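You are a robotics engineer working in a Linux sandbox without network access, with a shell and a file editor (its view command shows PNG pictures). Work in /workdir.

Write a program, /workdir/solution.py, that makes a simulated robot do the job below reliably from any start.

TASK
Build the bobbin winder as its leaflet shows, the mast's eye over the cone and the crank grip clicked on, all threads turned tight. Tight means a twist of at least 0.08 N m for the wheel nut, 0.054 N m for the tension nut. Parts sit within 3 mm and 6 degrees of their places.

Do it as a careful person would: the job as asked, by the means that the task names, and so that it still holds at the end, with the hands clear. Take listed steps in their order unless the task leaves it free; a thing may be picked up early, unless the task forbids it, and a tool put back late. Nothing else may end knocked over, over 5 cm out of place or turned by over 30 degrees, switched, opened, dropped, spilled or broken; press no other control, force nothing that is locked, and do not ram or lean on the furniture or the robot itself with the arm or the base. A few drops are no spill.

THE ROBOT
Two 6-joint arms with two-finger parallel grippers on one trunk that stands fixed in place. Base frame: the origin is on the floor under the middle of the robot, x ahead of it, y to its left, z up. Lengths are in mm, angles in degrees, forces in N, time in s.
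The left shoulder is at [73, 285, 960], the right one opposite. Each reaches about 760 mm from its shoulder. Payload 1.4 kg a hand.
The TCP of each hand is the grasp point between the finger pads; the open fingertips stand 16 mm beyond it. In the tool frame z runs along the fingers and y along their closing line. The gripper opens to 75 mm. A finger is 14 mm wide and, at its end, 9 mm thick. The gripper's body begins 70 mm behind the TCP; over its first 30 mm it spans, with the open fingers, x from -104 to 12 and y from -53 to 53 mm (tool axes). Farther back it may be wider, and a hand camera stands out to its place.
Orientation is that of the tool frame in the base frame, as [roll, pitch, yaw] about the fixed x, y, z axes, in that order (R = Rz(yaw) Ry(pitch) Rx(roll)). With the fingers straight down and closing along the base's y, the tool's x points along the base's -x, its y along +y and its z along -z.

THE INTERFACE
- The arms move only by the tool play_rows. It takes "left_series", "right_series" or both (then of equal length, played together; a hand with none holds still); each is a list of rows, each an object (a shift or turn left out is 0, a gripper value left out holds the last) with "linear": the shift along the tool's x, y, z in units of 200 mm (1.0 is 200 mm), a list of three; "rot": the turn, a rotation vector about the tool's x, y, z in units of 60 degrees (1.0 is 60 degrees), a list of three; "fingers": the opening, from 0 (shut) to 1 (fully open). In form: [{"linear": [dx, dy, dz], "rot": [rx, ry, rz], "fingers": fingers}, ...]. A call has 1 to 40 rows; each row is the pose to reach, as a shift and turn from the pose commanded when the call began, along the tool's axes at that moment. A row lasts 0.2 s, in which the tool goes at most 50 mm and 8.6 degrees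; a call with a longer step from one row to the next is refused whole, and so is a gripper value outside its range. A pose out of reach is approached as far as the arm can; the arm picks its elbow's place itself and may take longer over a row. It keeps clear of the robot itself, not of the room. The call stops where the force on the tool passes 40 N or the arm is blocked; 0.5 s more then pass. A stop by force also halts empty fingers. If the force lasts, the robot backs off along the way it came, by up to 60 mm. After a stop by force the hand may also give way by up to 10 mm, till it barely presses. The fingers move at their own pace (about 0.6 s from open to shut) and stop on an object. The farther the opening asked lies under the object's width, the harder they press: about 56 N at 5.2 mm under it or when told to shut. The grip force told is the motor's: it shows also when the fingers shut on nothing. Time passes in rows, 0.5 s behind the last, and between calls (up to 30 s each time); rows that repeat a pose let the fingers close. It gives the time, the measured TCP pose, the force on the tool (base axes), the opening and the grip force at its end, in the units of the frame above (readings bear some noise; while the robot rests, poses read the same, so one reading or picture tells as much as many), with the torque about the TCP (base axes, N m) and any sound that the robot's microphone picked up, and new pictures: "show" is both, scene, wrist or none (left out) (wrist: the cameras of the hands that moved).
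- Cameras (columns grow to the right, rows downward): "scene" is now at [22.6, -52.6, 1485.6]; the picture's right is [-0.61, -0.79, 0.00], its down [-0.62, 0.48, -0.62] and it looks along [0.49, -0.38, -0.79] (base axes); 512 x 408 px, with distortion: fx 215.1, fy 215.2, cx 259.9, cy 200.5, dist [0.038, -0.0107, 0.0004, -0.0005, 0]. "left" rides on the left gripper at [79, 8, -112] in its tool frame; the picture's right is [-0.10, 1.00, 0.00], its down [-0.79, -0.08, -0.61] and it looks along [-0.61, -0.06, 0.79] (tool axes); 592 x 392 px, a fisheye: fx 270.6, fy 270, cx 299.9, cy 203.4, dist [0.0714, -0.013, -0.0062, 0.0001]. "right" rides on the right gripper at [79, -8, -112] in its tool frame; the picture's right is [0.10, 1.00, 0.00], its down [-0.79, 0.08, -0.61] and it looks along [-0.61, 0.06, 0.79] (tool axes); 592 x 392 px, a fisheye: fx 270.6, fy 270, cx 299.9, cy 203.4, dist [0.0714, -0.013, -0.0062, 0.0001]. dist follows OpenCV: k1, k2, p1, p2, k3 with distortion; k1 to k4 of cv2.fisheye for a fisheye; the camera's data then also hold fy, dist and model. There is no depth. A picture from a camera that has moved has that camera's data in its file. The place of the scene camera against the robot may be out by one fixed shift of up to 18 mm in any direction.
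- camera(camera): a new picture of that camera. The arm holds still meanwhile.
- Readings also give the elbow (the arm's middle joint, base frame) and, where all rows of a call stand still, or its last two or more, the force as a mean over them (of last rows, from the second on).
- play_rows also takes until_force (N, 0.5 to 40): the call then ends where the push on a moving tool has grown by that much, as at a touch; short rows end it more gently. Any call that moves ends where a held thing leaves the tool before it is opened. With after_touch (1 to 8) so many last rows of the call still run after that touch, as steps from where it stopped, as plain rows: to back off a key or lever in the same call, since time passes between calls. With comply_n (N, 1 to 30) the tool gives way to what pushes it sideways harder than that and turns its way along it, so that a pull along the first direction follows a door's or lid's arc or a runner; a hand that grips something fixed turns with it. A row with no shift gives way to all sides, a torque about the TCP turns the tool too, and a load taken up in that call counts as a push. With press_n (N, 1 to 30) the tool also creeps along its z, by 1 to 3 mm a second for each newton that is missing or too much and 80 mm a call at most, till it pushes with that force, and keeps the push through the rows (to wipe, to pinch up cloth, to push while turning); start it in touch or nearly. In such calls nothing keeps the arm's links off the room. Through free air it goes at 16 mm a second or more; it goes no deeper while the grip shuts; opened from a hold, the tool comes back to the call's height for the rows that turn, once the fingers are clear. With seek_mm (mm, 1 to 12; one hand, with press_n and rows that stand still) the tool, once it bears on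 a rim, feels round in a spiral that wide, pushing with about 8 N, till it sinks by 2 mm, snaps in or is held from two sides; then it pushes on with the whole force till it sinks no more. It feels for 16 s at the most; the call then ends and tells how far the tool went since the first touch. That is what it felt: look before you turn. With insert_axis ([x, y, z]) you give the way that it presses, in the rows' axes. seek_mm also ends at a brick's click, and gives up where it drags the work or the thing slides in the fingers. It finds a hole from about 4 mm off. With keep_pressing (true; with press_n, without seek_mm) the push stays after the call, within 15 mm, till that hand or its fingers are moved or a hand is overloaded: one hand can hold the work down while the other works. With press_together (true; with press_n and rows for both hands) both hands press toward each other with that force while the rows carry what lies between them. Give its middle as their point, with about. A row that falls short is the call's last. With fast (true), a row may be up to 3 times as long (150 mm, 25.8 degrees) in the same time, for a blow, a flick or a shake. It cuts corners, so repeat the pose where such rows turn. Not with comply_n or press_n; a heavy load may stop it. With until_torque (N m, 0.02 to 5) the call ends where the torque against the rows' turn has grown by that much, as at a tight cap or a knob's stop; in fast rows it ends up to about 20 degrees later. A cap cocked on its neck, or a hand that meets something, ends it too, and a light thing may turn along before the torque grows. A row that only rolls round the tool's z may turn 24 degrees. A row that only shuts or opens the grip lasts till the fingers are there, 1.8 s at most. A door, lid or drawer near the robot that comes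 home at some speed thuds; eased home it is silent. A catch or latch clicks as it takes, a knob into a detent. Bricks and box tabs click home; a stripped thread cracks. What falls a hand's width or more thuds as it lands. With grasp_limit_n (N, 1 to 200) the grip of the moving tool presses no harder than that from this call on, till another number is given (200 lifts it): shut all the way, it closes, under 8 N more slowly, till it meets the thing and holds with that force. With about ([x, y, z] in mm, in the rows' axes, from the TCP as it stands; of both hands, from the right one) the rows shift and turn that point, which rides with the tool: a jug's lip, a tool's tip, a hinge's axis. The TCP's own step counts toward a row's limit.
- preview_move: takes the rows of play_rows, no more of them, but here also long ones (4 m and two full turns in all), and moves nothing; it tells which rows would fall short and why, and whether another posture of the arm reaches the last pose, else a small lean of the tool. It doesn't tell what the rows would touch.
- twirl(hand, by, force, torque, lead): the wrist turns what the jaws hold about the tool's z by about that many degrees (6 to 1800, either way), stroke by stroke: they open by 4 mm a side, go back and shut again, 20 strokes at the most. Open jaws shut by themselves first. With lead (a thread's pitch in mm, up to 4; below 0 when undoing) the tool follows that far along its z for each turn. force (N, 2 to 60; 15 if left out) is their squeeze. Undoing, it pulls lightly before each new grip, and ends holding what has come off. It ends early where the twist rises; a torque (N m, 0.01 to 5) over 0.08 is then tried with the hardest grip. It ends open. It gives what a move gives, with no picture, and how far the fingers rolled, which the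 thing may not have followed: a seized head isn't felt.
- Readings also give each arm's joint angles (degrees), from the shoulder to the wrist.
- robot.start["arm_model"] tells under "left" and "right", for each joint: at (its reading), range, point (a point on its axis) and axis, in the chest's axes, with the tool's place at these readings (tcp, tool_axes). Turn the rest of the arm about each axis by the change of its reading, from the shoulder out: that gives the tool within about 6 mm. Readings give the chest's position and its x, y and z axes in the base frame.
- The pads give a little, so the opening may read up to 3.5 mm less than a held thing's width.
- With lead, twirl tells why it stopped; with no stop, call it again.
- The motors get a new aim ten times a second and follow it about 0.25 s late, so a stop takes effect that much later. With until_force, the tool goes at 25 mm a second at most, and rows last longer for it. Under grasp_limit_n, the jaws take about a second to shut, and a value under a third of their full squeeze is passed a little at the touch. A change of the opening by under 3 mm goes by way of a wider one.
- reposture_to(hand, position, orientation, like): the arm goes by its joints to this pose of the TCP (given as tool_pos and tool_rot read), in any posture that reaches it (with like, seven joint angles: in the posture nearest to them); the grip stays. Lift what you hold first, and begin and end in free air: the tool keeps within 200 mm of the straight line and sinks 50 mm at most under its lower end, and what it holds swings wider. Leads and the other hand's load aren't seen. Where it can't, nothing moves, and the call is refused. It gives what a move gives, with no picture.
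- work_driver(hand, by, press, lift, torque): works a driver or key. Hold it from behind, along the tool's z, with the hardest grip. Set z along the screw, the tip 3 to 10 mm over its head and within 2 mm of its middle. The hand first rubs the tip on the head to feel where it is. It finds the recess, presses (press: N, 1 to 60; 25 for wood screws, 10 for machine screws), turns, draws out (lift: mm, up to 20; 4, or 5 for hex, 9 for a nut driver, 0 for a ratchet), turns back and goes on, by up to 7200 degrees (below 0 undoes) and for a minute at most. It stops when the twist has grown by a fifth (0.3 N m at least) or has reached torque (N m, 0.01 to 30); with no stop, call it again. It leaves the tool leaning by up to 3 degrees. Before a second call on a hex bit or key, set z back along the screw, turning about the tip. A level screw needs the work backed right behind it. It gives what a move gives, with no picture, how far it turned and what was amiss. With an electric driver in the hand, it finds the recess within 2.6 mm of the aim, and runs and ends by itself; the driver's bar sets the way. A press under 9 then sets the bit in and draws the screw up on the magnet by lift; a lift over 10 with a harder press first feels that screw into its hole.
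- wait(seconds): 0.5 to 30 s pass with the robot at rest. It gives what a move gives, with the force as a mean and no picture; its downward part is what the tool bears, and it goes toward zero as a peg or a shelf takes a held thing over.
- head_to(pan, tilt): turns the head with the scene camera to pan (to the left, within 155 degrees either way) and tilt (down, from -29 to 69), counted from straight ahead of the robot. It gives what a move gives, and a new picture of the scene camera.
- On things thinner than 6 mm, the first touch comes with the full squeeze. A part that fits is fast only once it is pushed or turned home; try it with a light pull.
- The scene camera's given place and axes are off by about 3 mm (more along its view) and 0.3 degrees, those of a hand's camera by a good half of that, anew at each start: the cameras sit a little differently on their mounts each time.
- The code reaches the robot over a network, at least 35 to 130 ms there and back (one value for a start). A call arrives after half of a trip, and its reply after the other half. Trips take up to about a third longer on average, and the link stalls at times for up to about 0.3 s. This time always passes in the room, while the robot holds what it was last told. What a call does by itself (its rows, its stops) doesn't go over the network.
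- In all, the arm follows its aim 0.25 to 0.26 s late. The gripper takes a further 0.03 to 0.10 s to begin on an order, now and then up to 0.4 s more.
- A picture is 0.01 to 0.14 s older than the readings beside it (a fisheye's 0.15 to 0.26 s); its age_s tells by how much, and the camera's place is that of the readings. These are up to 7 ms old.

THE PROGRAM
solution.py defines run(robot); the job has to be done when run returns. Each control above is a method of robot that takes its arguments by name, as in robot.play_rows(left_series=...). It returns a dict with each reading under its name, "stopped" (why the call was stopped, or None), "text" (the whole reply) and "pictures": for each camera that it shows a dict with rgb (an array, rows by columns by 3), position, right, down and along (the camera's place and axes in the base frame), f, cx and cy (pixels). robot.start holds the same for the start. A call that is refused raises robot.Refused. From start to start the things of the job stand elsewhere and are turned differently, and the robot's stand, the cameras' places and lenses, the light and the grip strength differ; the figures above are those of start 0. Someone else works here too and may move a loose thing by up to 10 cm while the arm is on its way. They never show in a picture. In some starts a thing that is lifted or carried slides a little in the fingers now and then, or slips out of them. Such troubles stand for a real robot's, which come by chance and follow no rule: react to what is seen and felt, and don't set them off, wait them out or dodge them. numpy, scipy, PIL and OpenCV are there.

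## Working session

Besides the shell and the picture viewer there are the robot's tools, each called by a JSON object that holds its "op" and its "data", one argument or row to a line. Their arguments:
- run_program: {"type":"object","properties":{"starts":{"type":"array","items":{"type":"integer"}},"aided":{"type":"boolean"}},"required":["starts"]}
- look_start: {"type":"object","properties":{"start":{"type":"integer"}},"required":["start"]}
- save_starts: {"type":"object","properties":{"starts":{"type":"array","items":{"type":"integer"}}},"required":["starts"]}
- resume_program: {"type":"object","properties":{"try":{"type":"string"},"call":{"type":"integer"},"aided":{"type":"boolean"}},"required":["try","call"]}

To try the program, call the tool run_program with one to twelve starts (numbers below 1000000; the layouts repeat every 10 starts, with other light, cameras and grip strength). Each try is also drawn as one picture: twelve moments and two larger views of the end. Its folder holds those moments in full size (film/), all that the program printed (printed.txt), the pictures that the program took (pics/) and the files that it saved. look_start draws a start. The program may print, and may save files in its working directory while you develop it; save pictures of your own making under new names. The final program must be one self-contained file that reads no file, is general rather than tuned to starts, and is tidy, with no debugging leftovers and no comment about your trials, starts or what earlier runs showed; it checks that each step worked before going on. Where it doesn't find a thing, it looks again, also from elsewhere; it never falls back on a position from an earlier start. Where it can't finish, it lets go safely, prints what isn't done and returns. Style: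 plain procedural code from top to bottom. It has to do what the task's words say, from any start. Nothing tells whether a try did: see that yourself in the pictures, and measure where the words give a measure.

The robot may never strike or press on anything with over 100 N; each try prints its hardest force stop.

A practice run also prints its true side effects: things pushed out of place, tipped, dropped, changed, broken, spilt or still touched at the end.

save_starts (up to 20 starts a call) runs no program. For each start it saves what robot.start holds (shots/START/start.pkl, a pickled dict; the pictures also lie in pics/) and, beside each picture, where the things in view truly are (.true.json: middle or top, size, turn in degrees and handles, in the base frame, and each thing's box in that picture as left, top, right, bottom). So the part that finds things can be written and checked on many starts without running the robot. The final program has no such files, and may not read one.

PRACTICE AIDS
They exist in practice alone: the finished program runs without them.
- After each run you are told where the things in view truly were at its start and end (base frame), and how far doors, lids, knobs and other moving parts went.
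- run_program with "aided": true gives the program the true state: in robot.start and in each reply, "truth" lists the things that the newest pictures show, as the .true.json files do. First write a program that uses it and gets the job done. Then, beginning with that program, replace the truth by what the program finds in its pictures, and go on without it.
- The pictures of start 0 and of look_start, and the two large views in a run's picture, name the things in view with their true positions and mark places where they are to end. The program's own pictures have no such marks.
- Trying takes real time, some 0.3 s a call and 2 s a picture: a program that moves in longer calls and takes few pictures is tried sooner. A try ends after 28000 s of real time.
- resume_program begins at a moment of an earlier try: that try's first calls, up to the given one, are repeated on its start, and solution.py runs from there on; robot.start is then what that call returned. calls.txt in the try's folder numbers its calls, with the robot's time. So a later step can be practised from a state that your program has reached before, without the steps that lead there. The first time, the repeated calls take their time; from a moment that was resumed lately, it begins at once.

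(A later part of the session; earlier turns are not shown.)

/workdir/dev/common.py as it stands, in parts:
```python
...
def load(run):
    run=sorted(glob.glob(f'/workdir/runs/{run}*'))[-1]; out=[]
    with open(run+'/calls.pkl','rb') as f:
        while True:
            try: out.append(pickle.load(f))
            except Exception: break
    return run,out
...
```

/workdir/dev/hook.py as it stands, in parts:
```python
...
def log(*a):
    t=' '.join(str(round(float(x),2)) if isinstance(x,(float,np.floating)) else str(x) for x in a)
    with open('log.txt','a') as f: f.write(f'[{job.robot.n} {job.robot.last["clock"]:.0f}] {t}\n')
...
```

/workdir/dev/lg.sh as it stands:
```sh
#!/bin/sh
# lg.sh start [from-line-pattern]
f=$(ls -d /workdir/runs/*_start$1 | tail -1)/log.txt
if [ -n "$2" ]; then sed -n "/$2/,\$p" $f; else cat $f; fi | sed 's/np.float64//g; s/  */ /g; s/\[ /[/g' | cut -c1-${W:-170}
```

View /workdir/start0/pics/000_scene.png

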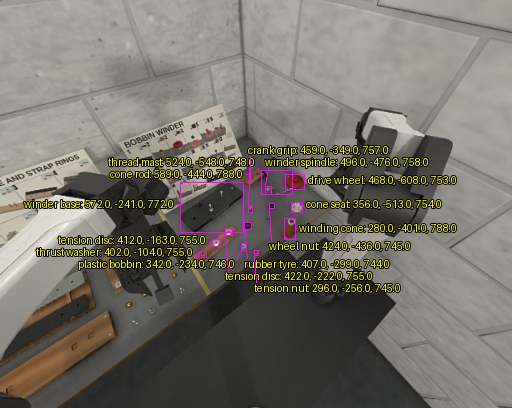

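```bash
cd /workdir && cat dev/leaf.py dev/masts.py dev/maps.py dev/reach.py; ls runs/003_start0/pics | head -40; ls runs/005_start0/pics | wc -l; cat shots/0/pics/000_scene.true.json 2>/dev/null | head -c 6000 || ls shots/0 shots/0/pics
```

```text
import numpy as np,pickle,cv2
from scipy.optimize import least_squares
d=pickle.load(open('shots/0/start.pkl','rb')); c=d['pictures']['scene']
K=np.array([[c['f'],0,c['cx']],[0,c['fy'],c['cy']],[0,0,1]])
def ray(u,v):
    x,y=cv2.undistortPoints(np.array([[[u,v]]],float),K,c['dist'])[0,0]
    return x*c['right']+y*c['down']+c['along']
def onz(u,v,z): r=ray(u,v); return c['position']+r*(z-c['position'][2])/r[2]
BL=onz(264/1.6,342/1.6,740);BR=onz(390/1.6,272/1.6,740);print(BL,BR,np.linalg.norm(BL-BR))
e=(BR-BL)/np.linalg.norm(BR-BL)
for B,uv in [(BL,(190,226)),(BR,(357,167))]:
    r=ray(uv[0]/1.6,uv[1]/1.6); t=(B-c['position'])@e/(r@e); print(c['position']+t*r)
for uv in [(530,330),(395,220),(335,470),(300,415),(178,545)]: print(uv,onz(uv[0]/1.6,uv[1]/1.6,740))
import sys; sys.path.insert(0,'dev')
from lib0 import *; from vis import *
ims=[]
for s in range(20,30):
    L=pickle.load(open(f'runs/006_start{s}/log.pkl','rb'))
    for l in L:
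        if l['r']['stopped']: print(s,l['r']['stopped'],l['r']['right_wrist_force'])
    m=[t for l in L for t in l['r'].get('truth',[]) if t['name']=='thread mast'][0]; c=np.array(m['centre'])
    best=[]
    for l in L:
        if l['tag'] in('scan','cal'):
            pic=l['r']['pictures'][l['h']]; X=apply(inv(campose(pic)),c+np.array([[0,0,0],[50,0,0],[-50,0,0],[0,50,0],[0,-50,0]])); uv=project(pic,X)
            from dimfit import nofing
            sc=np.linalg.norm(X[0])+100*np.sum(~(nofing(uv)&(np.hypot(*(uv-[300,200]).T)<280)&(uv[:,1]>5)))
            best.append((sc,pic,X[0]))
    best.sort(key=lambda b:b[0])
    for sc,pic,X in best[:2]:
        C=campose(pic); z=unit(c-C[:3,3]); x=unit(np.cross(z,[0,0,1.])); y=np.cross(z,x); d=np.linalg.norm(X)
        u,v=np.meshgrid(np.linspace(-125,125,450),np.linspace(-100,100,360)); P=c+u[...,None]*x+v[...,None]*y
        im=sample(pic['rgb'],project(pic,apply(inv(C),P)))[...,::-1].copy(); im=(255*(im/255.)**.75).astype(np.uint8)
        cv2.putText(im,f'{s} d={d:.0f}',(3,20),0,.7,(0,255,255),2); ims.append(im)
cv2.imwrite('out/a.png',np.vstack([np.hstack(ims[i:i+4]) for i in range(0,20,4)]))
import sys; sys.path.insert(0,'dev')
from lib0 import *; from vis import *
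ims=[]
for s in range(20,30):
    L=pickle.load(open(f'runs/006_start{s}/log.pkl','rb'))
    pic=[l for l in L if l['tag']=='scene'][0]['r']['pictures']['scene']
    sc=.56; X,Y=np.meshgrid(1000-np.arange(0,1000,1/sc),500-np.arange(0,1250,1/sc),indexing='ij')
    uv=project(pic,apply(inv(campose(pic)),np.stack([X,Y,X*0+745],-1))); im=sample(pic['rgb'],uv)[...,::-1].copy()
    for y in(300,-300):
        for r in (490,620): cv2.circle(im,(int((500-y)*sc),int(940*sc)),int(r*sc),(0,255,0) if r<500 else (0,0,255),1)
    cv2.putText(im,str(s),(3,20),0,.7,(0,255,255),2); ims.append(im[40:-50,20:-40])
    for l in L:
        if l['r']['stopped']: print(s,l['h'],l['tag'],l['cmd'][0],eul(l['cmd'][1]),l['r'][l['h']+'_tool_pos'])
ims+=[ims[0]*0]*2
cv2.imwrite('out/a.png',np.vstack([np.hstack(ims[i:i+3]) for i in (0,3,6,9)]))
exec(open('/workdir/dev/common.py').read())
exec(open('/workdir/dev/aid.py').read().split('\n')[0])
job.arms={h:Record(fault=AS_READ,holds=None) for h in HANDS}; TR={}
for k in range(10):
    tr={}
    for l in pickle.load(open(f'runs/006_start2{k}/log.pkl','rb')):
        for t in l['r'].get('truth',[]):
            key=t['name']
            if key=='tension disc':
                ds=[k_ for k_ in tr if k_.startswith(key)]; near=[k_ for k_ in ds if norm(np.subtract(tr[k_]['centre'],t['centre']))<5]; key=near[0] if near else key+str(len(ds))
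            tr[key]=t
    TR[k]=tr; b=tr['winder base']; B=shift(*b['centre'][:2],740)@turn('z',b['yaw'])
    def mt(p,low):
        o=[]
        for h in HANDS:
            tl=np.arange(0,91,5.)[:,None]; yaw=heading(p-shoulder(h))+np.arange(-100,101,10.)[None]; tl,yaw=np.broadcast_arrays(tl,yaw)
            ok=room_in_joints(joints_for(h,shift(0,0,np.array([0,25])[:,None,None])@grasp_at(p,yaw,tl,low))).min(0)>1
            a=ok[:,10]; o.append(('%d'%tl[ok].min() if ok.any() else '-'))
        return '/'.join(o)
    print(k,'yaw',b['yaw'],' '.join(f'{n}:{mt(apply(B,(*p,z)),0)}' for n,p,z in (('axle',AXLE,52),('pin',PIN,40),('post',POST,55),('hole',HOLE,90),('sock',SOCKET,60))),'|',
      ' '.join(f"{n[:5]}:{mt(np.r_[tr[m]['centre'][:2],tr[m]['foot_top_z'][0]],GRIPS[n.rstrip('2')][1])}" for n,m in NAMES.items() if m in tr), 'mast',mt(np.r_[tr['thread mast']['centre'][:2],742],0))
pickle.dump(TR,open('out/truths.pkl','wb'))
000_left.json
000_left.png
000_right.json
000_right.png
000_scene.json
000_scene.png
002_right.json
002_right.png
002_scene.json
002_scene.png
003_right.json
003_right.png
004_right.json
004_right.png
005_right.json
005_right.png
007_right.json
007_right.png
008_right.json
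008_right.png
009_right.json
009_right.png
011_right.json
011_right.png
012_right.json
012_right.png
013_right.json
013_right.png
015_right.json
015_right.png
016_right.json
016_right.png
016_scene.json
016_scene.png
017_right.json
017_right.png
018_right.json
018_right.png
019_right.json
019_right.png
76
{"time_s": 0.0, "things": [{"name": "winder base", "centre": [572.0, -241.0, 772.0], "size": [260.0, 100.0, 64.0], "yaw": -82.0, "tilt": 0, "foot_top_z": [740.0, 804.0], "box": [180, 182, 243, 232]}, {"name": "thrust washer", "centre": [402.0, -104.0, 755.0], "size": [22.0, 22.0, 5.0], "yaw": -80.0, "tilt": 0, "foot_top_z": [753.0, 758.0], "box": [199, 251, 206, 257]}, {"name": "drive wheel", "centre": [468.0, -608.0, 753.0], "size": [84.0, 84.0, 26.0], "yaw": 116.0, "tilt": 0, "foot_top_z": [740.0, 766.0], "box": [285, 174, 304, 189]}, {"name": "winder spindle", "centre": [496.0, -476.0, 758.0], "size": [25.0, 25.0, 37.0], "yaw": 66.0, "tilt": 0, "foot_top_z": [740.0, 777.0], "box": [265, 186, 271, 194]}, {"name": "rubber tyre", "centre": [407.0, -299.0, 744.0], "size": [27.0, 27.0, 9.0], "yaw": -126.0, "tilt": 0, "foot_top_z": [740.0, 749.0], "box": [244, 222, 251, 229]}, {"name": "plastic bobbin", "centre": [342.0, -234.0, 746.0], "size": [20.0, 20.0, 12.0], "yaw": -16.0, "tilt": 0, "foot_top_z": [740.0, 752.0], "box": [241, 243, 246, 250]}, {"name": "tension disc", "centre": [412.0, -163.0, 755.0], "size": [26.0, 26.0, 5.0], "yaw": -80.0, "tilt": 0, "foot_top_z": [753.0, 758.0], "box": [212, 239, 220, 246]}, {"name": "tension disc", "centre": [422.0, -222.0, 755.0], "size": [26.0, 26.0, 5.0], "yaw": -80.0, "tilt": 0, "foot_top_z": [753.0, 758.0], "box": [225, 228, 232, 235]}, {"name": "tension spring", "centre": [383.0, -387.0, 748.0], "size": [12.0, 11.0, 16.0], "yaw":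 47.0, "tilt": 0, "foot_top_z": [740.0, 756.0]}, {"name": "cone rod", "centre": [589.0, -444.0, 788.0], "size": [9.0, 9.0, 85.0], "yaw": -81.0, "tilt": 0, "foot_top_z": [746.0, 831.0], "box": [249, 168, 250, 181]}, {"name": "cone seat", "centre": [356.0, -513.0, 754.0], "size": [46.0, 46.0, 28.0], "yaw": 75.0, "tilt": 0, "foot_top_z": [740.0, 768.0], "box": [291, 202, 302, 212]}, {"name": "winding cone", "centre": [280.0, -401.0, 788.0], "size": [40.0, 38.0, 95.0], "yaw": 39.0, "tilt": 0, "foot_top_z": [740.0, 835.0], "box": [284, 218, 295, 239]}, {"name": "thread mast", "centre": [524.0, -548.0, 748.0], "size": [66.0, 49.0, 158.0], "yaw": 77.0, "tilt": 92, "foot_top_z": [706.0, 789.0], "box": [261, 170, 292, 194]}, {"name": "wheel nut", "centre": [424.0, -436.0, 745.0], "size": [22.0, 22.0, 11.0], "yaw": 25.0, "tilt": 0, "foot_top_z": [740.0, 751.0], "box": [269, 203, 274, 208]}, {"name": "crank grip", "centre": [459.0, -349.0, 757.0], "size": [17.0, 17.0, 34.0], "yaw": 119.0, "tilt": 0, "foot_top_z": [740.0, 774.0], "box": [248, 205, 252, 212]}, {"name": "tension nut", "centre": [296.0, -256.0, 745.0], "size": [18.0, 18.0, 10.0], "yaw": -93.0, "tilt": 0, "foot_top_z": [740.0, 750.0], "box": [254, 250, 258, 255]}]}
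```

View /workdir/out/b.png

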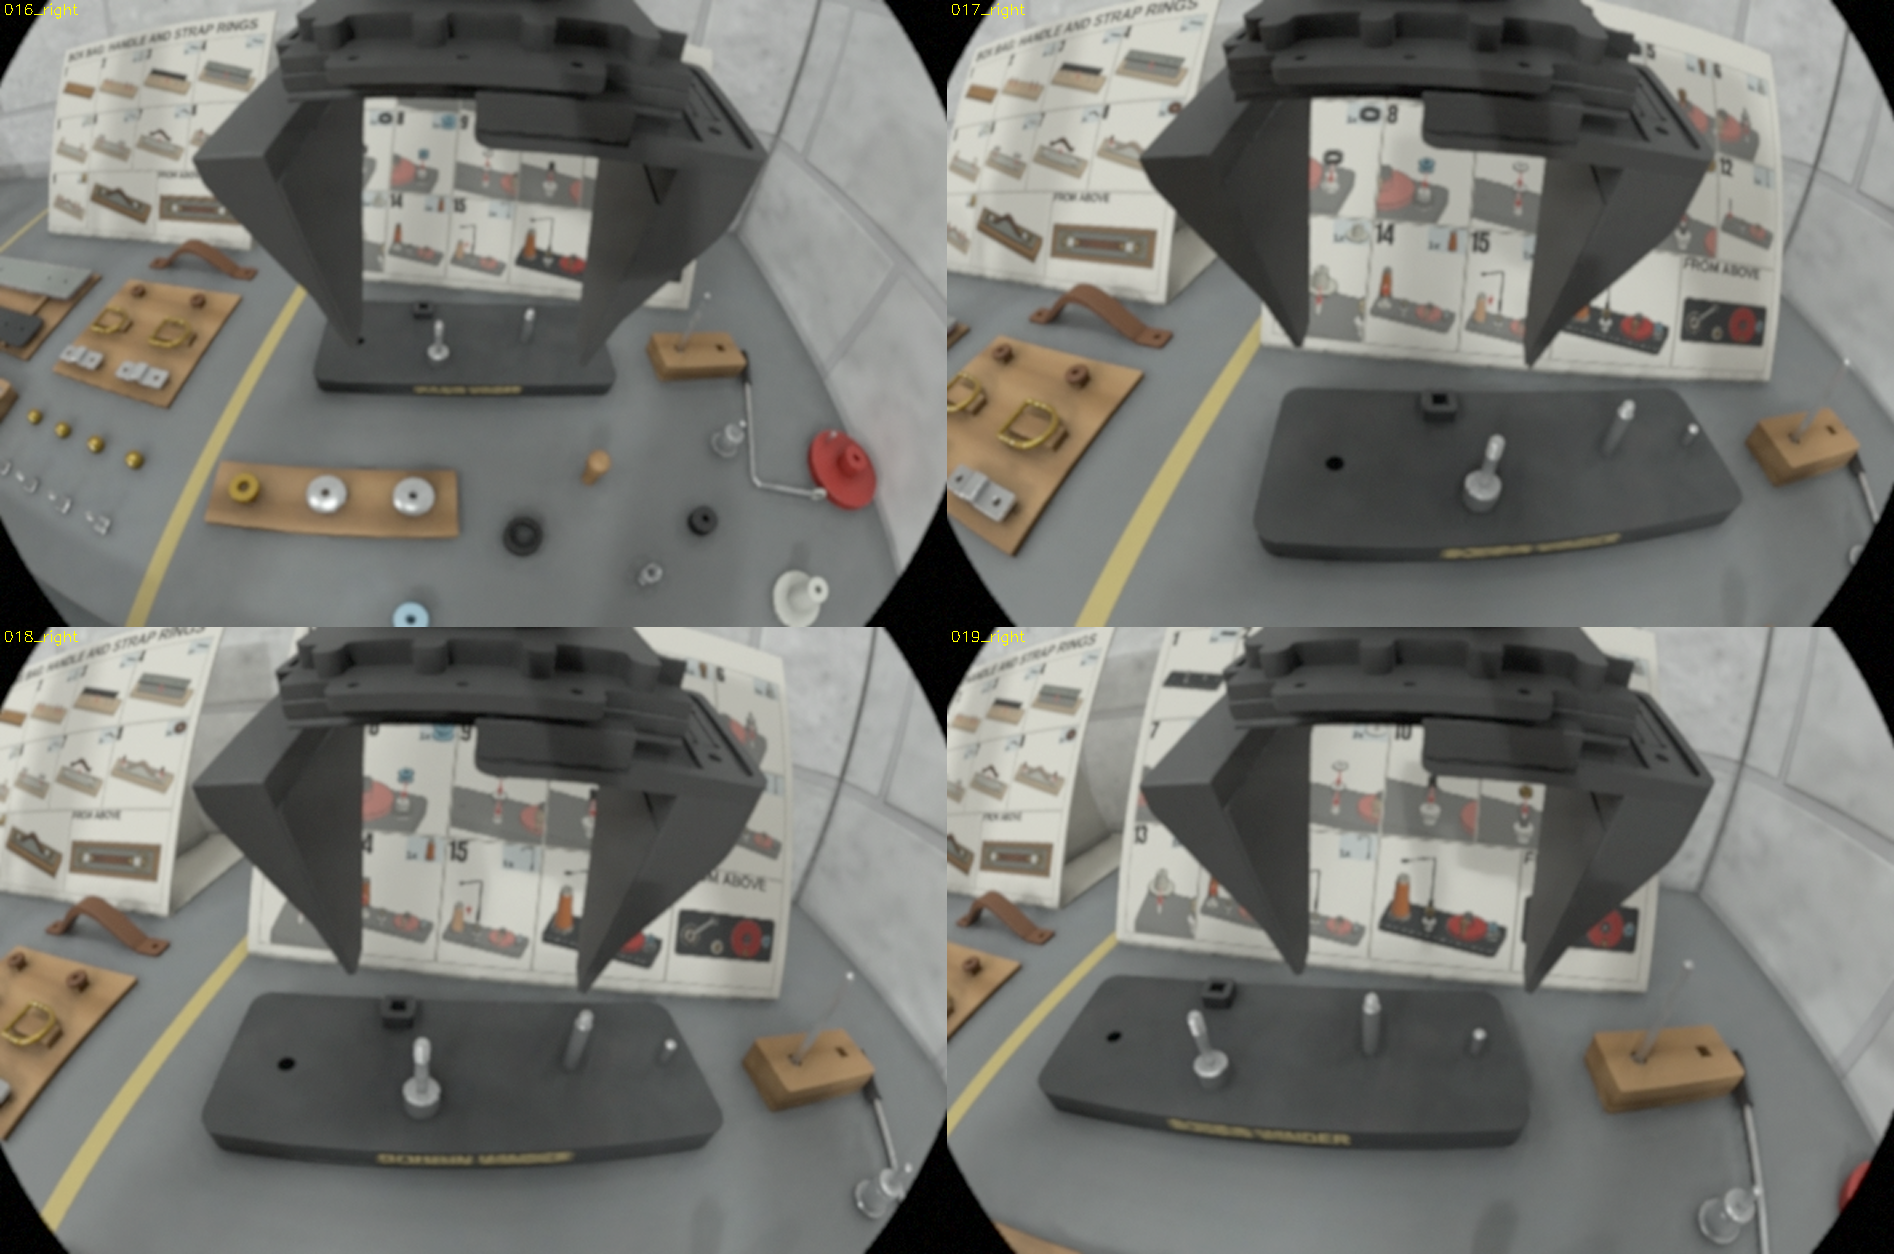

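View /workdir/out/side.png

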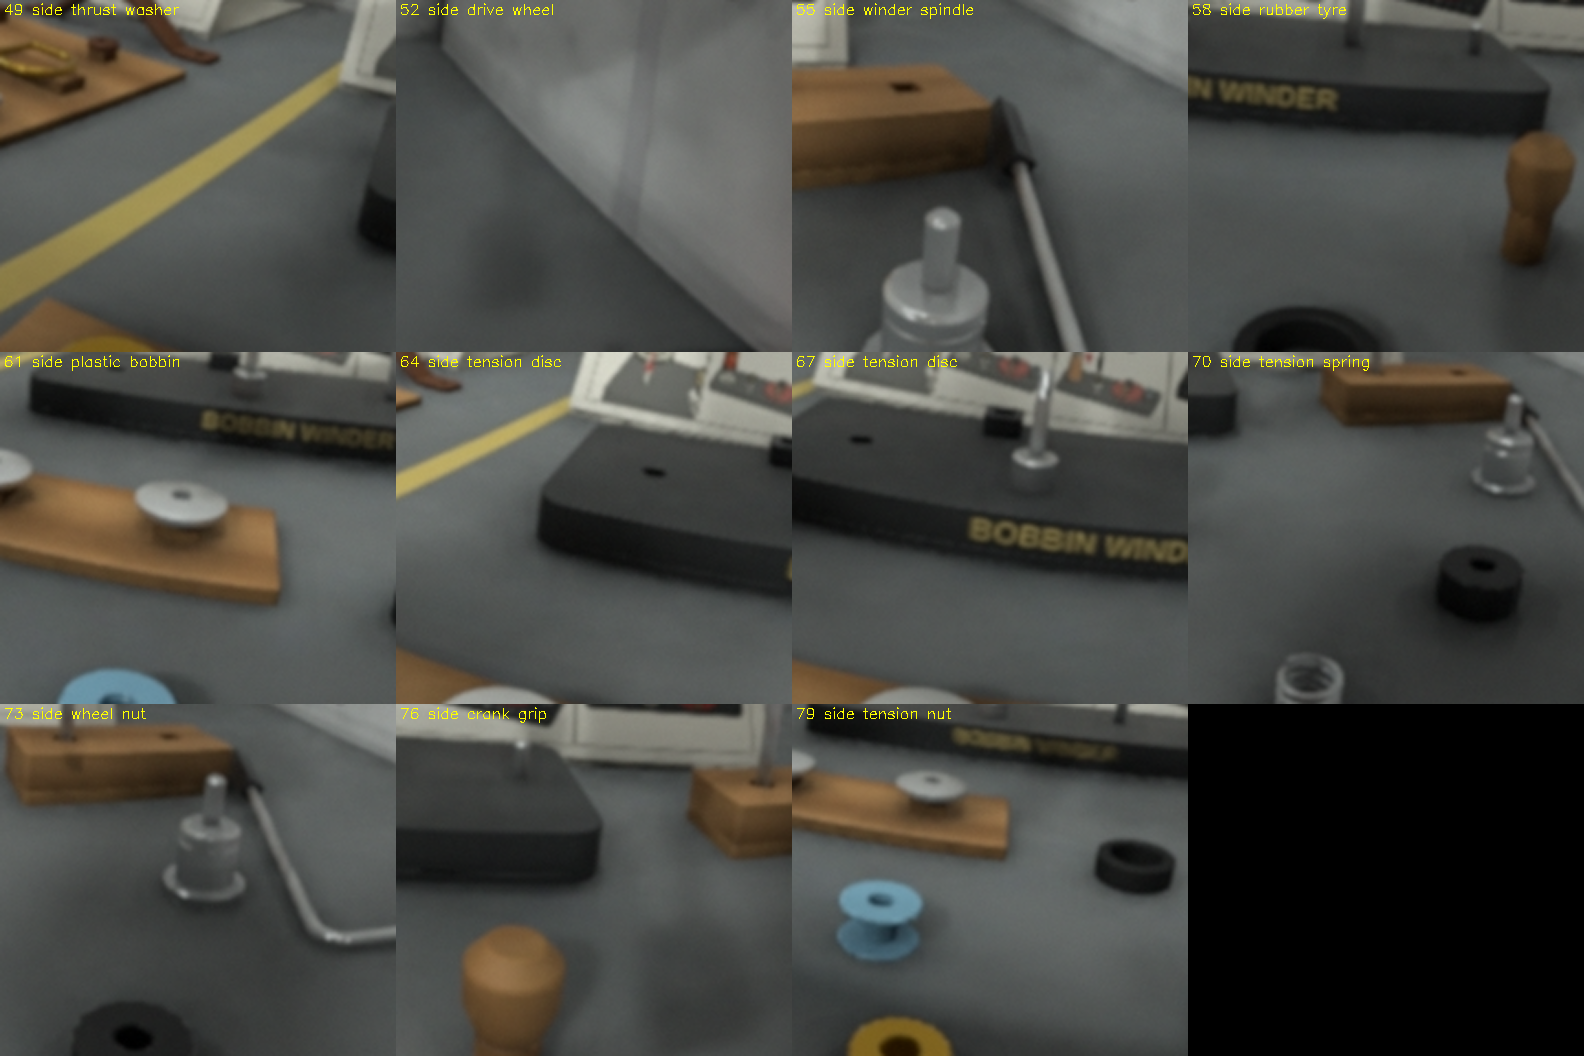

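View /workdir/out/maps.png

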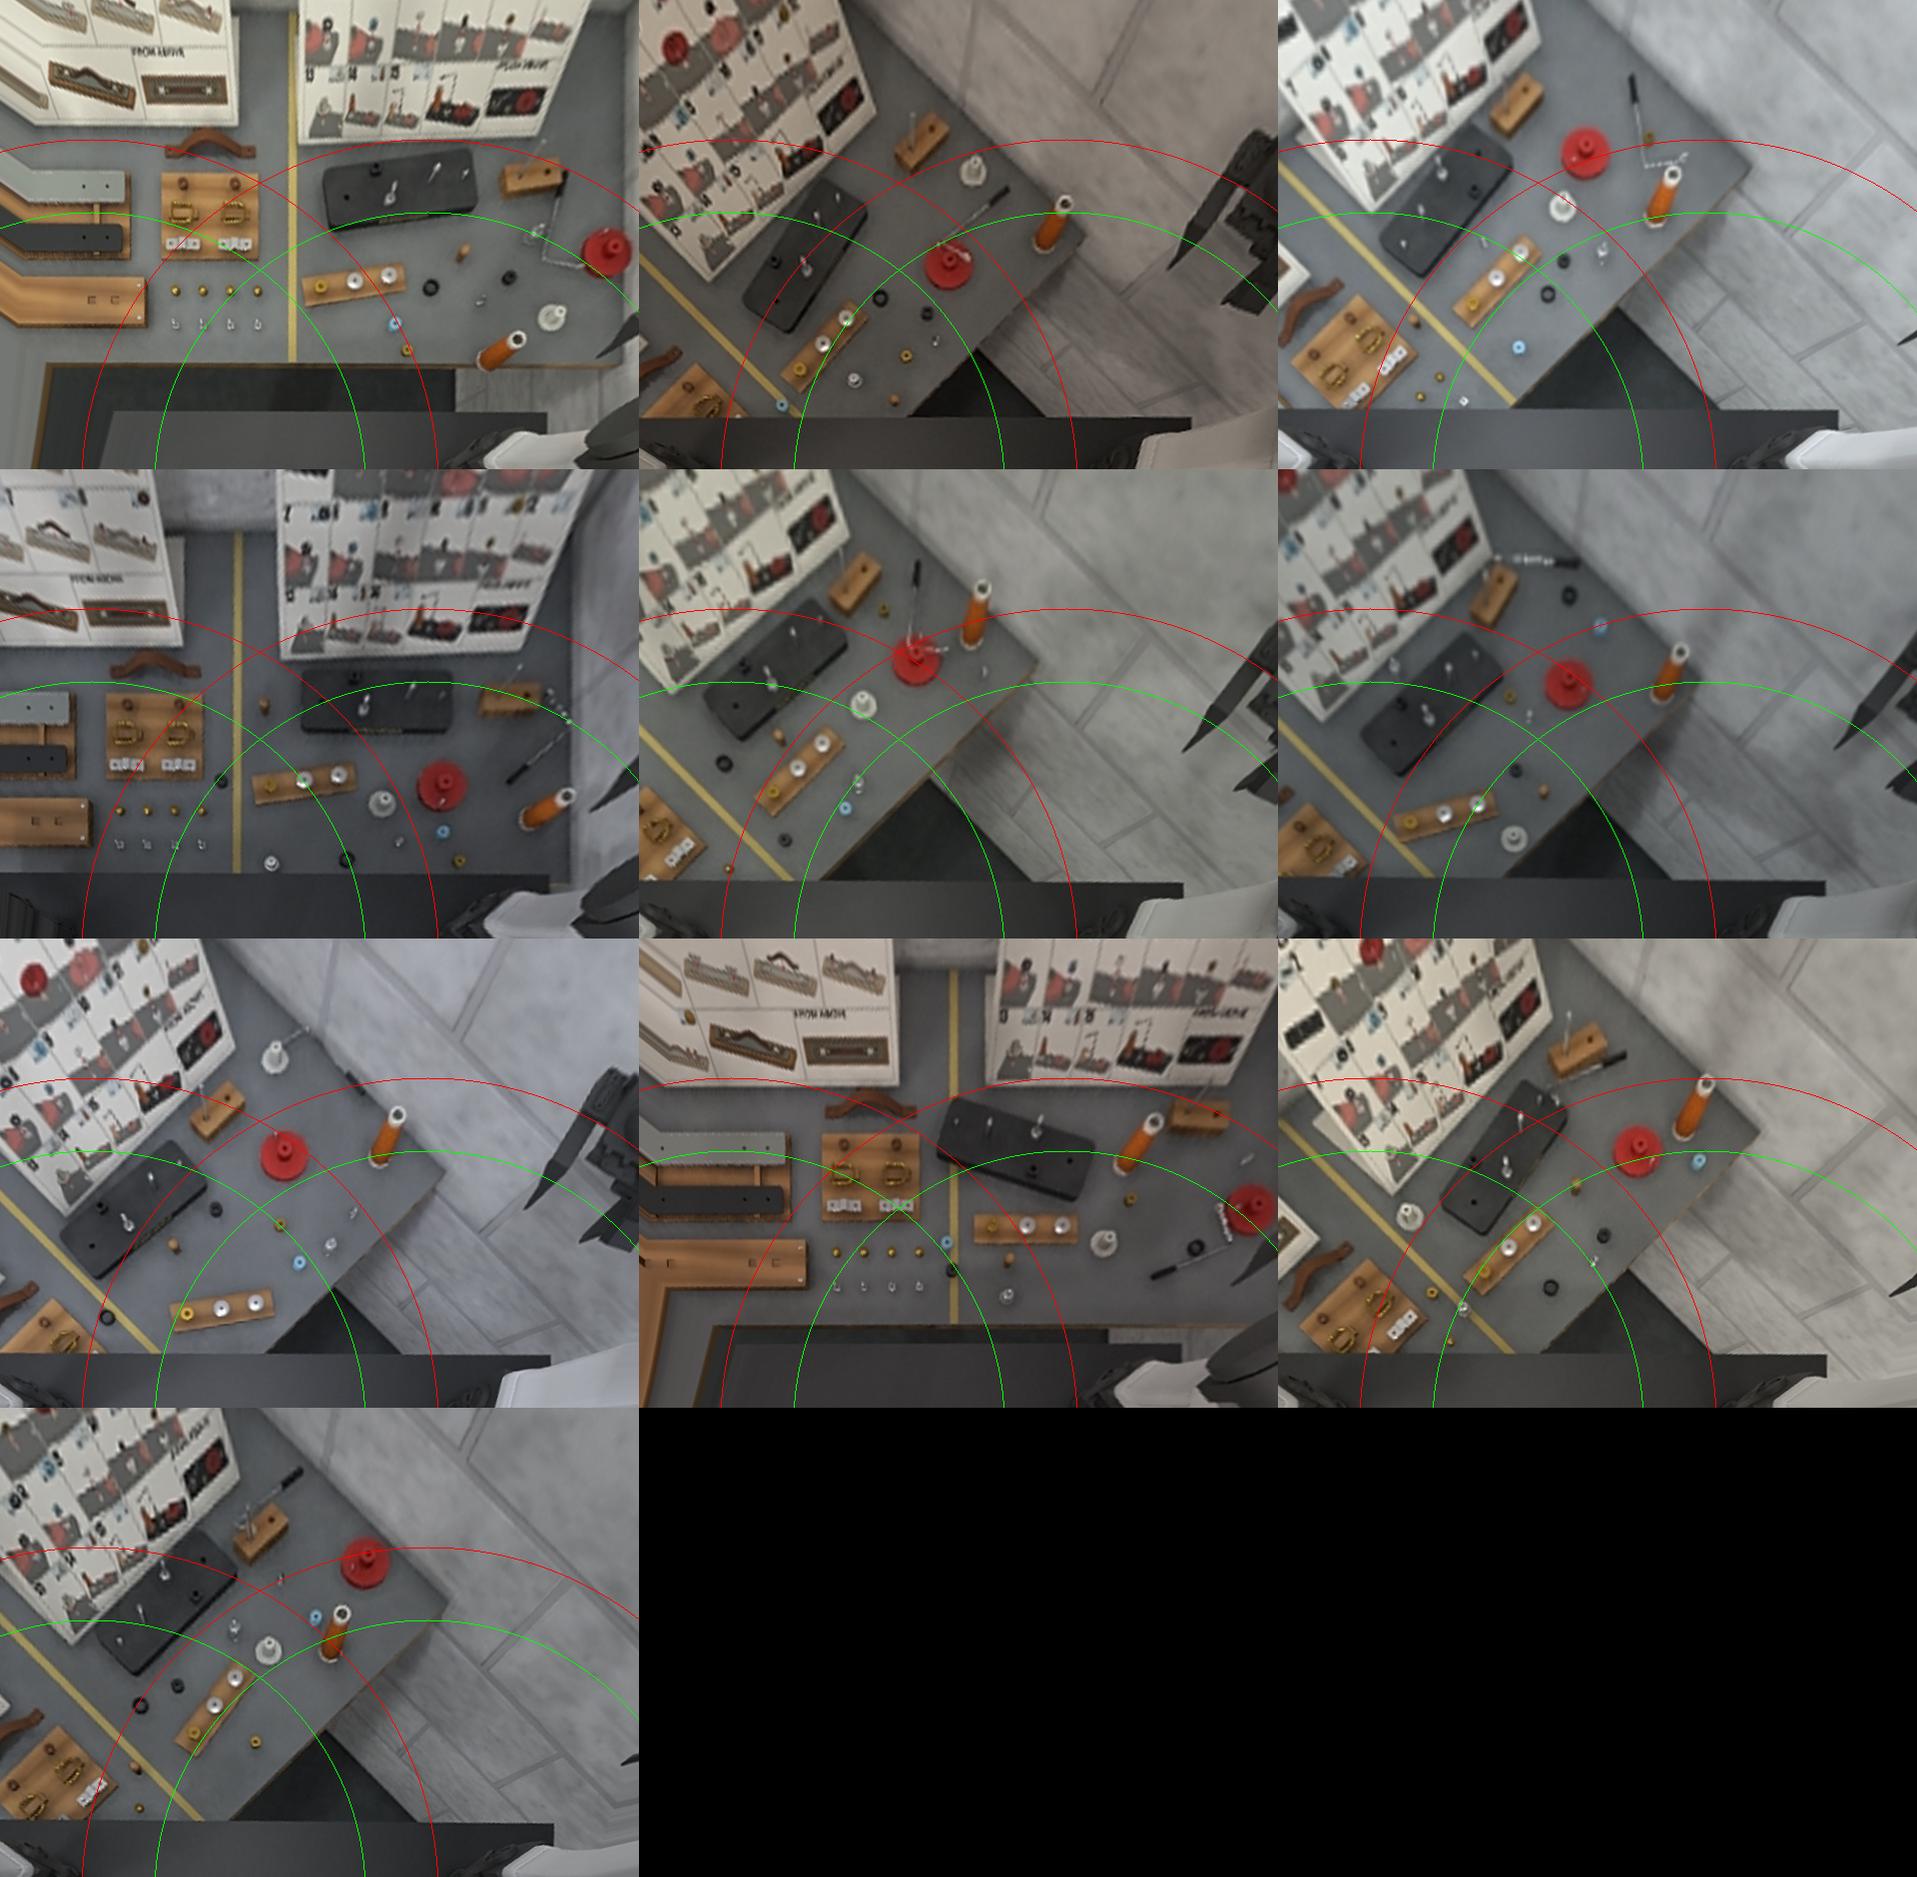

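```bash
cd /workdir && python dev/masts.py >/dev/null; python dev/reach.py; python - <<'E'
import pickle
TR=pickle.load(open('/workdir/out/truths.pkl','rb'))
for k,tr in TR.items():
    m=tr['thread mast']; print(k,{a:b for a,b in m.items() if a not in('name','box','size')}, 'block',tr.get('rod block',{}).get('size'))
print(TR[0].keys())
E
```

```text
0 yaw -82.0 axle:-/0 pin:-/15 post:60/0 hole:50/15 sock:65/20 | washe:0/0 wheel:-/0 wheel:-/0 crank:-/0 spind:-/0 tyre:50/0 bobbi:30/0 disc:25/0 disc2:40/0 sprin:-/0 tensi:30/0 rod:-/20 seat:-/0 cone:65/0 mast -/0
1 yaw -33.0 axle:0/35 pin:15/40 post:0/30 hole:0/35 sock:0/40 | washe:0/0 wheel:20/0 wheel:0/0 crank:0/0 spind:0/0 tyre:0/0 bobbi:0/0 disc:0/0 disc2:0/0 sprin:0/0 tensi:0/0 rod:45/40 seat:55/25 cone:55/0 mast 40/0
2 yaw 141.0 axle:0/45 pin:0/45 post:15/55 hole:30/55 sock:15/40 | washe:0/0 wheel:50/35 wheel:0/0 crank:0/25 spind:20/0 tyre:0/0 bobbi:0/0 disc:0/0 disc2:0/0 sprin:0/25 tensi:-/30 rod:50/65 seat:25/20 cone:50/0 mast -/40
3 yaw -90.0 axle:55/0 pin:70/0 post:35/0 hole:30/0 sock:45/0 | washe:0/0 wheel:50/0 wheel:0/0 crank:0/0 spind:0/0 tyre:0/0 bobbi:40/0 disc:0/0 disc2:0/0 sprin:25/0 tensi:45/0 rod:-/0 seat:25/0 cone:-/0 mast -/0
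4 yaw -48.0 axle:20/55 pin:30/55 post:0/50 hole:0/60 sock:0/70 | washe:0/25 wheel:35/25 wheel:0/0 crank:0/35 spind:0/0 tyre:0/50 bobbi:0/0 disc:0/20 disc2:0/20 sprin:45/0 tensi:45/50 rod:45/65 seat:0/20 cone:60/30 mast 55/40
5 yaw -45.0 axle:0/40 pin:15/40 post:0/35 hole:0/45 sock:0/50 | washe:0/20 wheel:25/0 wheel:0/0 crank:0/0 spind:0/65 tyre:60/45 bobbi:55/30 disc:0/0 disc2:0/0 sprin:0/0 tensi:0/20 rod:40/55 seat:0/0 cone:55/0 mast 60/65
6 yaw -50.0 axle:0/35 pin:0/35 post:0/35 hole:0/45 sock:0/50 | washe:0/0 wheel:25/15 wheel:0/15 crank:0/15 spind:0/0 tyre:0/30 bobbi:0/0 disc:0/0 disc2:0/0 sprin:30/0 tensi:0/0 rod:25/45 seat:60/55 cone:55/0 mast 70/40
7 yaw 72.0 axle:45/0 pin:40/15 post:60/0 hole:70/0 sock:50/0 | washe:25/0 wheel:-/0 wheel:0/0 crank:20/0 spind:15/0 tyre:-/0 bobbi:0/0 disc:35/0 disc2:50/0 sprin:-/15 tensi:-/0 rod:-/20 seat:65/0 cone:-/0 mast -/0
8 yaw -35.0 axle:25/30 pin:40/35 post:0/20 hole:0/25 sock:0/30 | washe:0/0 wheel:50/0 wheel:15/0 crank:20/0 spind:0/0 tyre:0/0 bobbi:75/0 disc:0/0 disc2:0/0 sprin:0/0 tensi:0/0 rod:65/50 seat:0/35 cone:-/15 mast 60/35
9 yaw 135.0 axle:0/50 pin:0/55 post:20/60 hole:35/55 sock:20/45 | washe:0/0 wheel:80/30 wheel:0/25 crank:0/20 spind:0/25 tyre:0/30 bobbi:35/0 disc:0/0 disc2:0/0 sprin:40/35 tensi:0/0 rod:45/50 seat:0/0 cone:30/0 mast 75/65
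0 {'centre': [524.0, -548.0, 748.0], 'yaw': 77.0, 'tilt': 92, 'foot_top_z': [706.0, 789.0]} block None
1 {'centre': [513.0, -150.0, 765.0], 'yaw': 40.0, 'tilt': 87, 'foot_top_z': [734.0, 797.0]} block None
2 {'centre': [692.0, -200.0, 748.0], 'yaw': 101.0, 'tilt': 92, 'foot_top_z': [706.0, 789.0]} block None
3 {'centre': [428.0, -465.0, 748.0], 'yaw': -136.0, 'tilt': 92, 'foot_top_z': [706.0, 789.0]} block None
4 {'centre': [664.0, -70.0, 749.0], 'yaw': 81.0, 'tilt': 88, 'foot_top_z': [706.0, 792.0]} block None
5 {'centre': [716.0, 6.0, 759.0], 'yaw': -5.0, 'tilt': 92, 'foot_top_z': [726.0, 792.0]} block None
6 {'centre': [680.0, -105.0, 750.0], 'yaw': -49.0, 'tilt': 92, 'foot_top_z': [710.0, 790.0]} block None
7 {'centre': [366.0, -508.0, 748.0], 'yaw': -156.0, 'tilt': 92, 'foot_top_z': [706.0, 789.0]} block None
8 {'centre': [655.0, -100.0, 764.0], 'yaw': 22.0, 'tilt': 91, 'foot_top_z': [738.0, 790.0]} block None
9 {'centre': [734.0, -23.0, 765.0], 'yaw': 39.0, 'tilt': 90, 'foot_top_z': [740.0, 790.0]} block None
dict_keys(['winder base', 'thrust washer', 'drive wheel', 'winder spindle', 'rubber tyre', 'plastic bobbin', 'tension disc0', 'tension disc1', 'tension spring', 'cone rod', 'cone seat', 'winding cone', 'thread mast', 'wheel nut', 'crank grip', 'tension nut'])
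```

View /workdir/out/a.png

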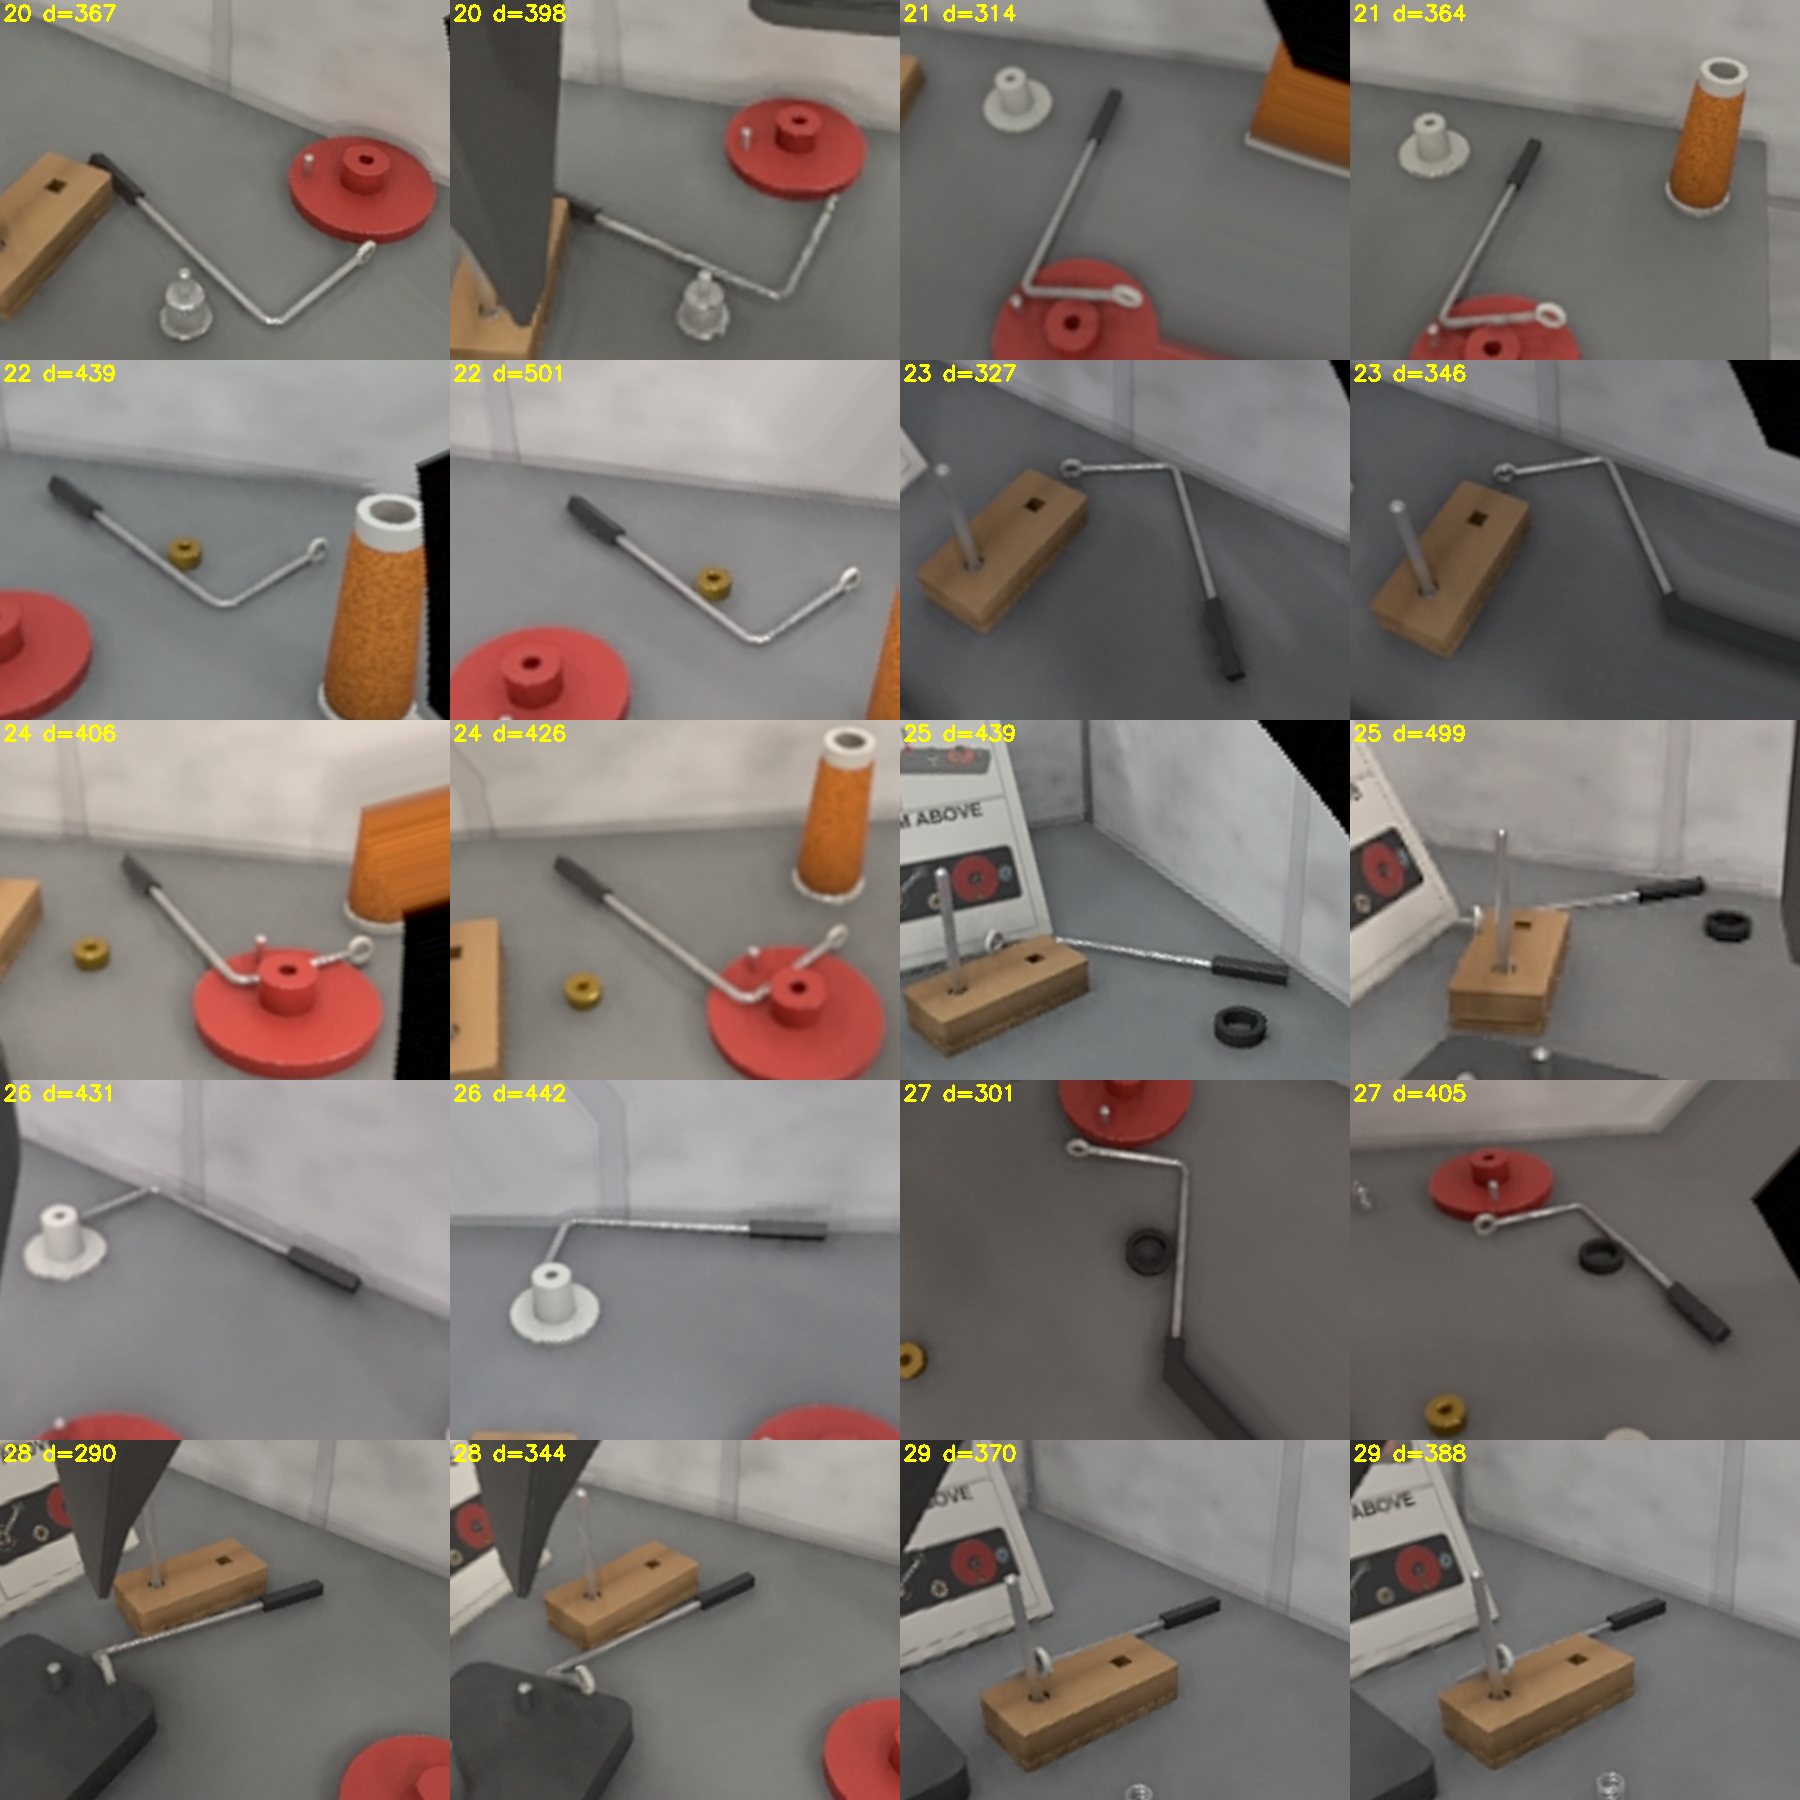

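```bash
cd /workdir; W=200 dev/lg.sh 23 | tail -14; python - <<'E'
import os,glob
for r in ('012_start23','013_start23','010_start20'):
    fs=sorted(glob.glob(f'runs/{r}/pics/*.png'),key=os.path.getmtime); print(r,len(fs),os.path.getmtime(fs[-1])-os.path.getmtime(fs[0]),open(f'runs/{r}/calls.txt').read().split('\n')[-3:], open(f'runs/{r}/log.txt').read().split('\n')[-2])
for f in sorted(glob.glob('runs/012_start23/ckpt*'),key=os.path.getmtime): print(f,os.path.getmtime(f)-os.path.getmtime('runs/012_start23/ckpt_31.pkl'))
E
grep CHECK runs/012_start23/log.txt
```

```text
[246 433] 12 [52. 0. 53.5 0. -123. ] M [0.04, 0.01, 0.03] F [-1. 0. -1.] 14.5 lag [0.2 0.3 -0.6 0.5 -0.2 -0.3] []
[249 439] 12 [52. 0. 52.5 0. 157. ] M [0.04, -0.06, 0.05] F [0.1 -0.6 -0.2] 14.0 lag [0.3 -0.1 0.1 -0.1 -0.3 -0.4] []
[258 458] 12 [52. 0. 52.5 0. 81. ] M [-0.01, -0.02, 0.04] F [0.2 0.3 0.5] 12.8 lag [0.1 0.3 -0.6 0.6 -0.1 -0.5] []
[261 463] 12 [52. 0. 52.5 0. 1. ] M [0.03, 0.06, 0.04] F [0.4 -0.3 1. ] 13.5 lag [0.1 -0.1 0.1 -0. 0.2 -0.2] []
[270 483] 20 [52. 0. 52.5 0. -79. ] M [0.11, 0.0, 0.04] F [-0.4 -0.7 -0.5] 16.5 lag [0.1 -0.2 0.1 0.1 -0. -0.4] []
[273 488] 20 [52. 0. 52.5 0. -159. ] M [0.05, -0.09, 0.07] F [1.2 -0.2 0.6] 15.9 lag [0. -0.2 0. 0.2 0.3 -0.5] []
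[281 505] 30 [52. 0. 51.5 0. 125. ] M [0.11, 0.14, 0.03] F [-0.4 0. -0.5] 27.1 lag [0.1 0.2 -0.4 0.3 0. -0.2] []
[284 510] 30 [52. 0. 51.5 0. 69. ] M [-0.01, 0.09, 0.28] F [0.2 -0.8 -0.3] 33.1 lag [-0. -0.1 0.1 0. -0.3 -1.9] []
[293 529] 45 [52. 0. 51.5 0. 69. ] M [0.0, 0.05, 0.12] F [-0.8 0.3 -0.6] 39.6 lag [-0. -0. 0.1 1.4 -0.1 -0.6] []
[294 532] ['stopped in row 7 (right hand): the held thing left the tool; the commanded pose is now the measured one']
[296 534] 45 [52. 0. 51.5 0. 74. ] M [-0.01, -0.01, -0.01] F [0.1 -1.4 -0.8] 45.1 lag [-0.1 -0.2 0.3 0.3 -0.4 -0.4] []
[305 553] 56 [52. 0. 51.5 0. 75. ] M [0.0, -0.06, 0.05] F [2.7 4. 0.2] 44.4 lag [-0.3 0.3 -0.3 3.1 -2.2 0.8] []
[308 559] 56 [52. 0. 51.5 0. 75. ] M [0.05, -0.02, -0.05] F [3.7 1.8 1.2] 44.5 lag [0.6 -0.2 -0. 3.5 -1.4 1.5] []
[310 561] END cpu 3.4
012_start23 55 0.0 ['148 231.7 s play_rows', '149 231.8 s camera', ''] [149 232] END cpu 39.87
013_start23 29 0.0 ['309 559.9 s play_rows', '310 561.0 s play_rows', ''] [310 561] END cpu 3.4
010_start20 3 0.0 ['303 330.4 s play_rows', '304 333.5 s play_rows', ''] [304 334] END cpu 1.5
runs/012_start23/ckpt_31.pkl 0.0
runs/012_start23/ckpt_68.pkl 70.16607022285461
runs/012_start23/ckpt_91.pkl 113.64207172393799
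runs/012_start23/ckpt_105.pkl 136.45666027069092
runs/012_start23/ckpt_123.pkl 180.3460738658905
runs/012_start23/ckpt_147.pkl 242.54207611083984
[31 82] CHECKPOINT survey
[68 131] CHECKPOINT washer
[91 161] CHECKPOINT wheel
[105 182] CHECKPOINT nut picked
[123 207] CHECKPOINT nut on
[147 230] CHECKPOINT turned
```

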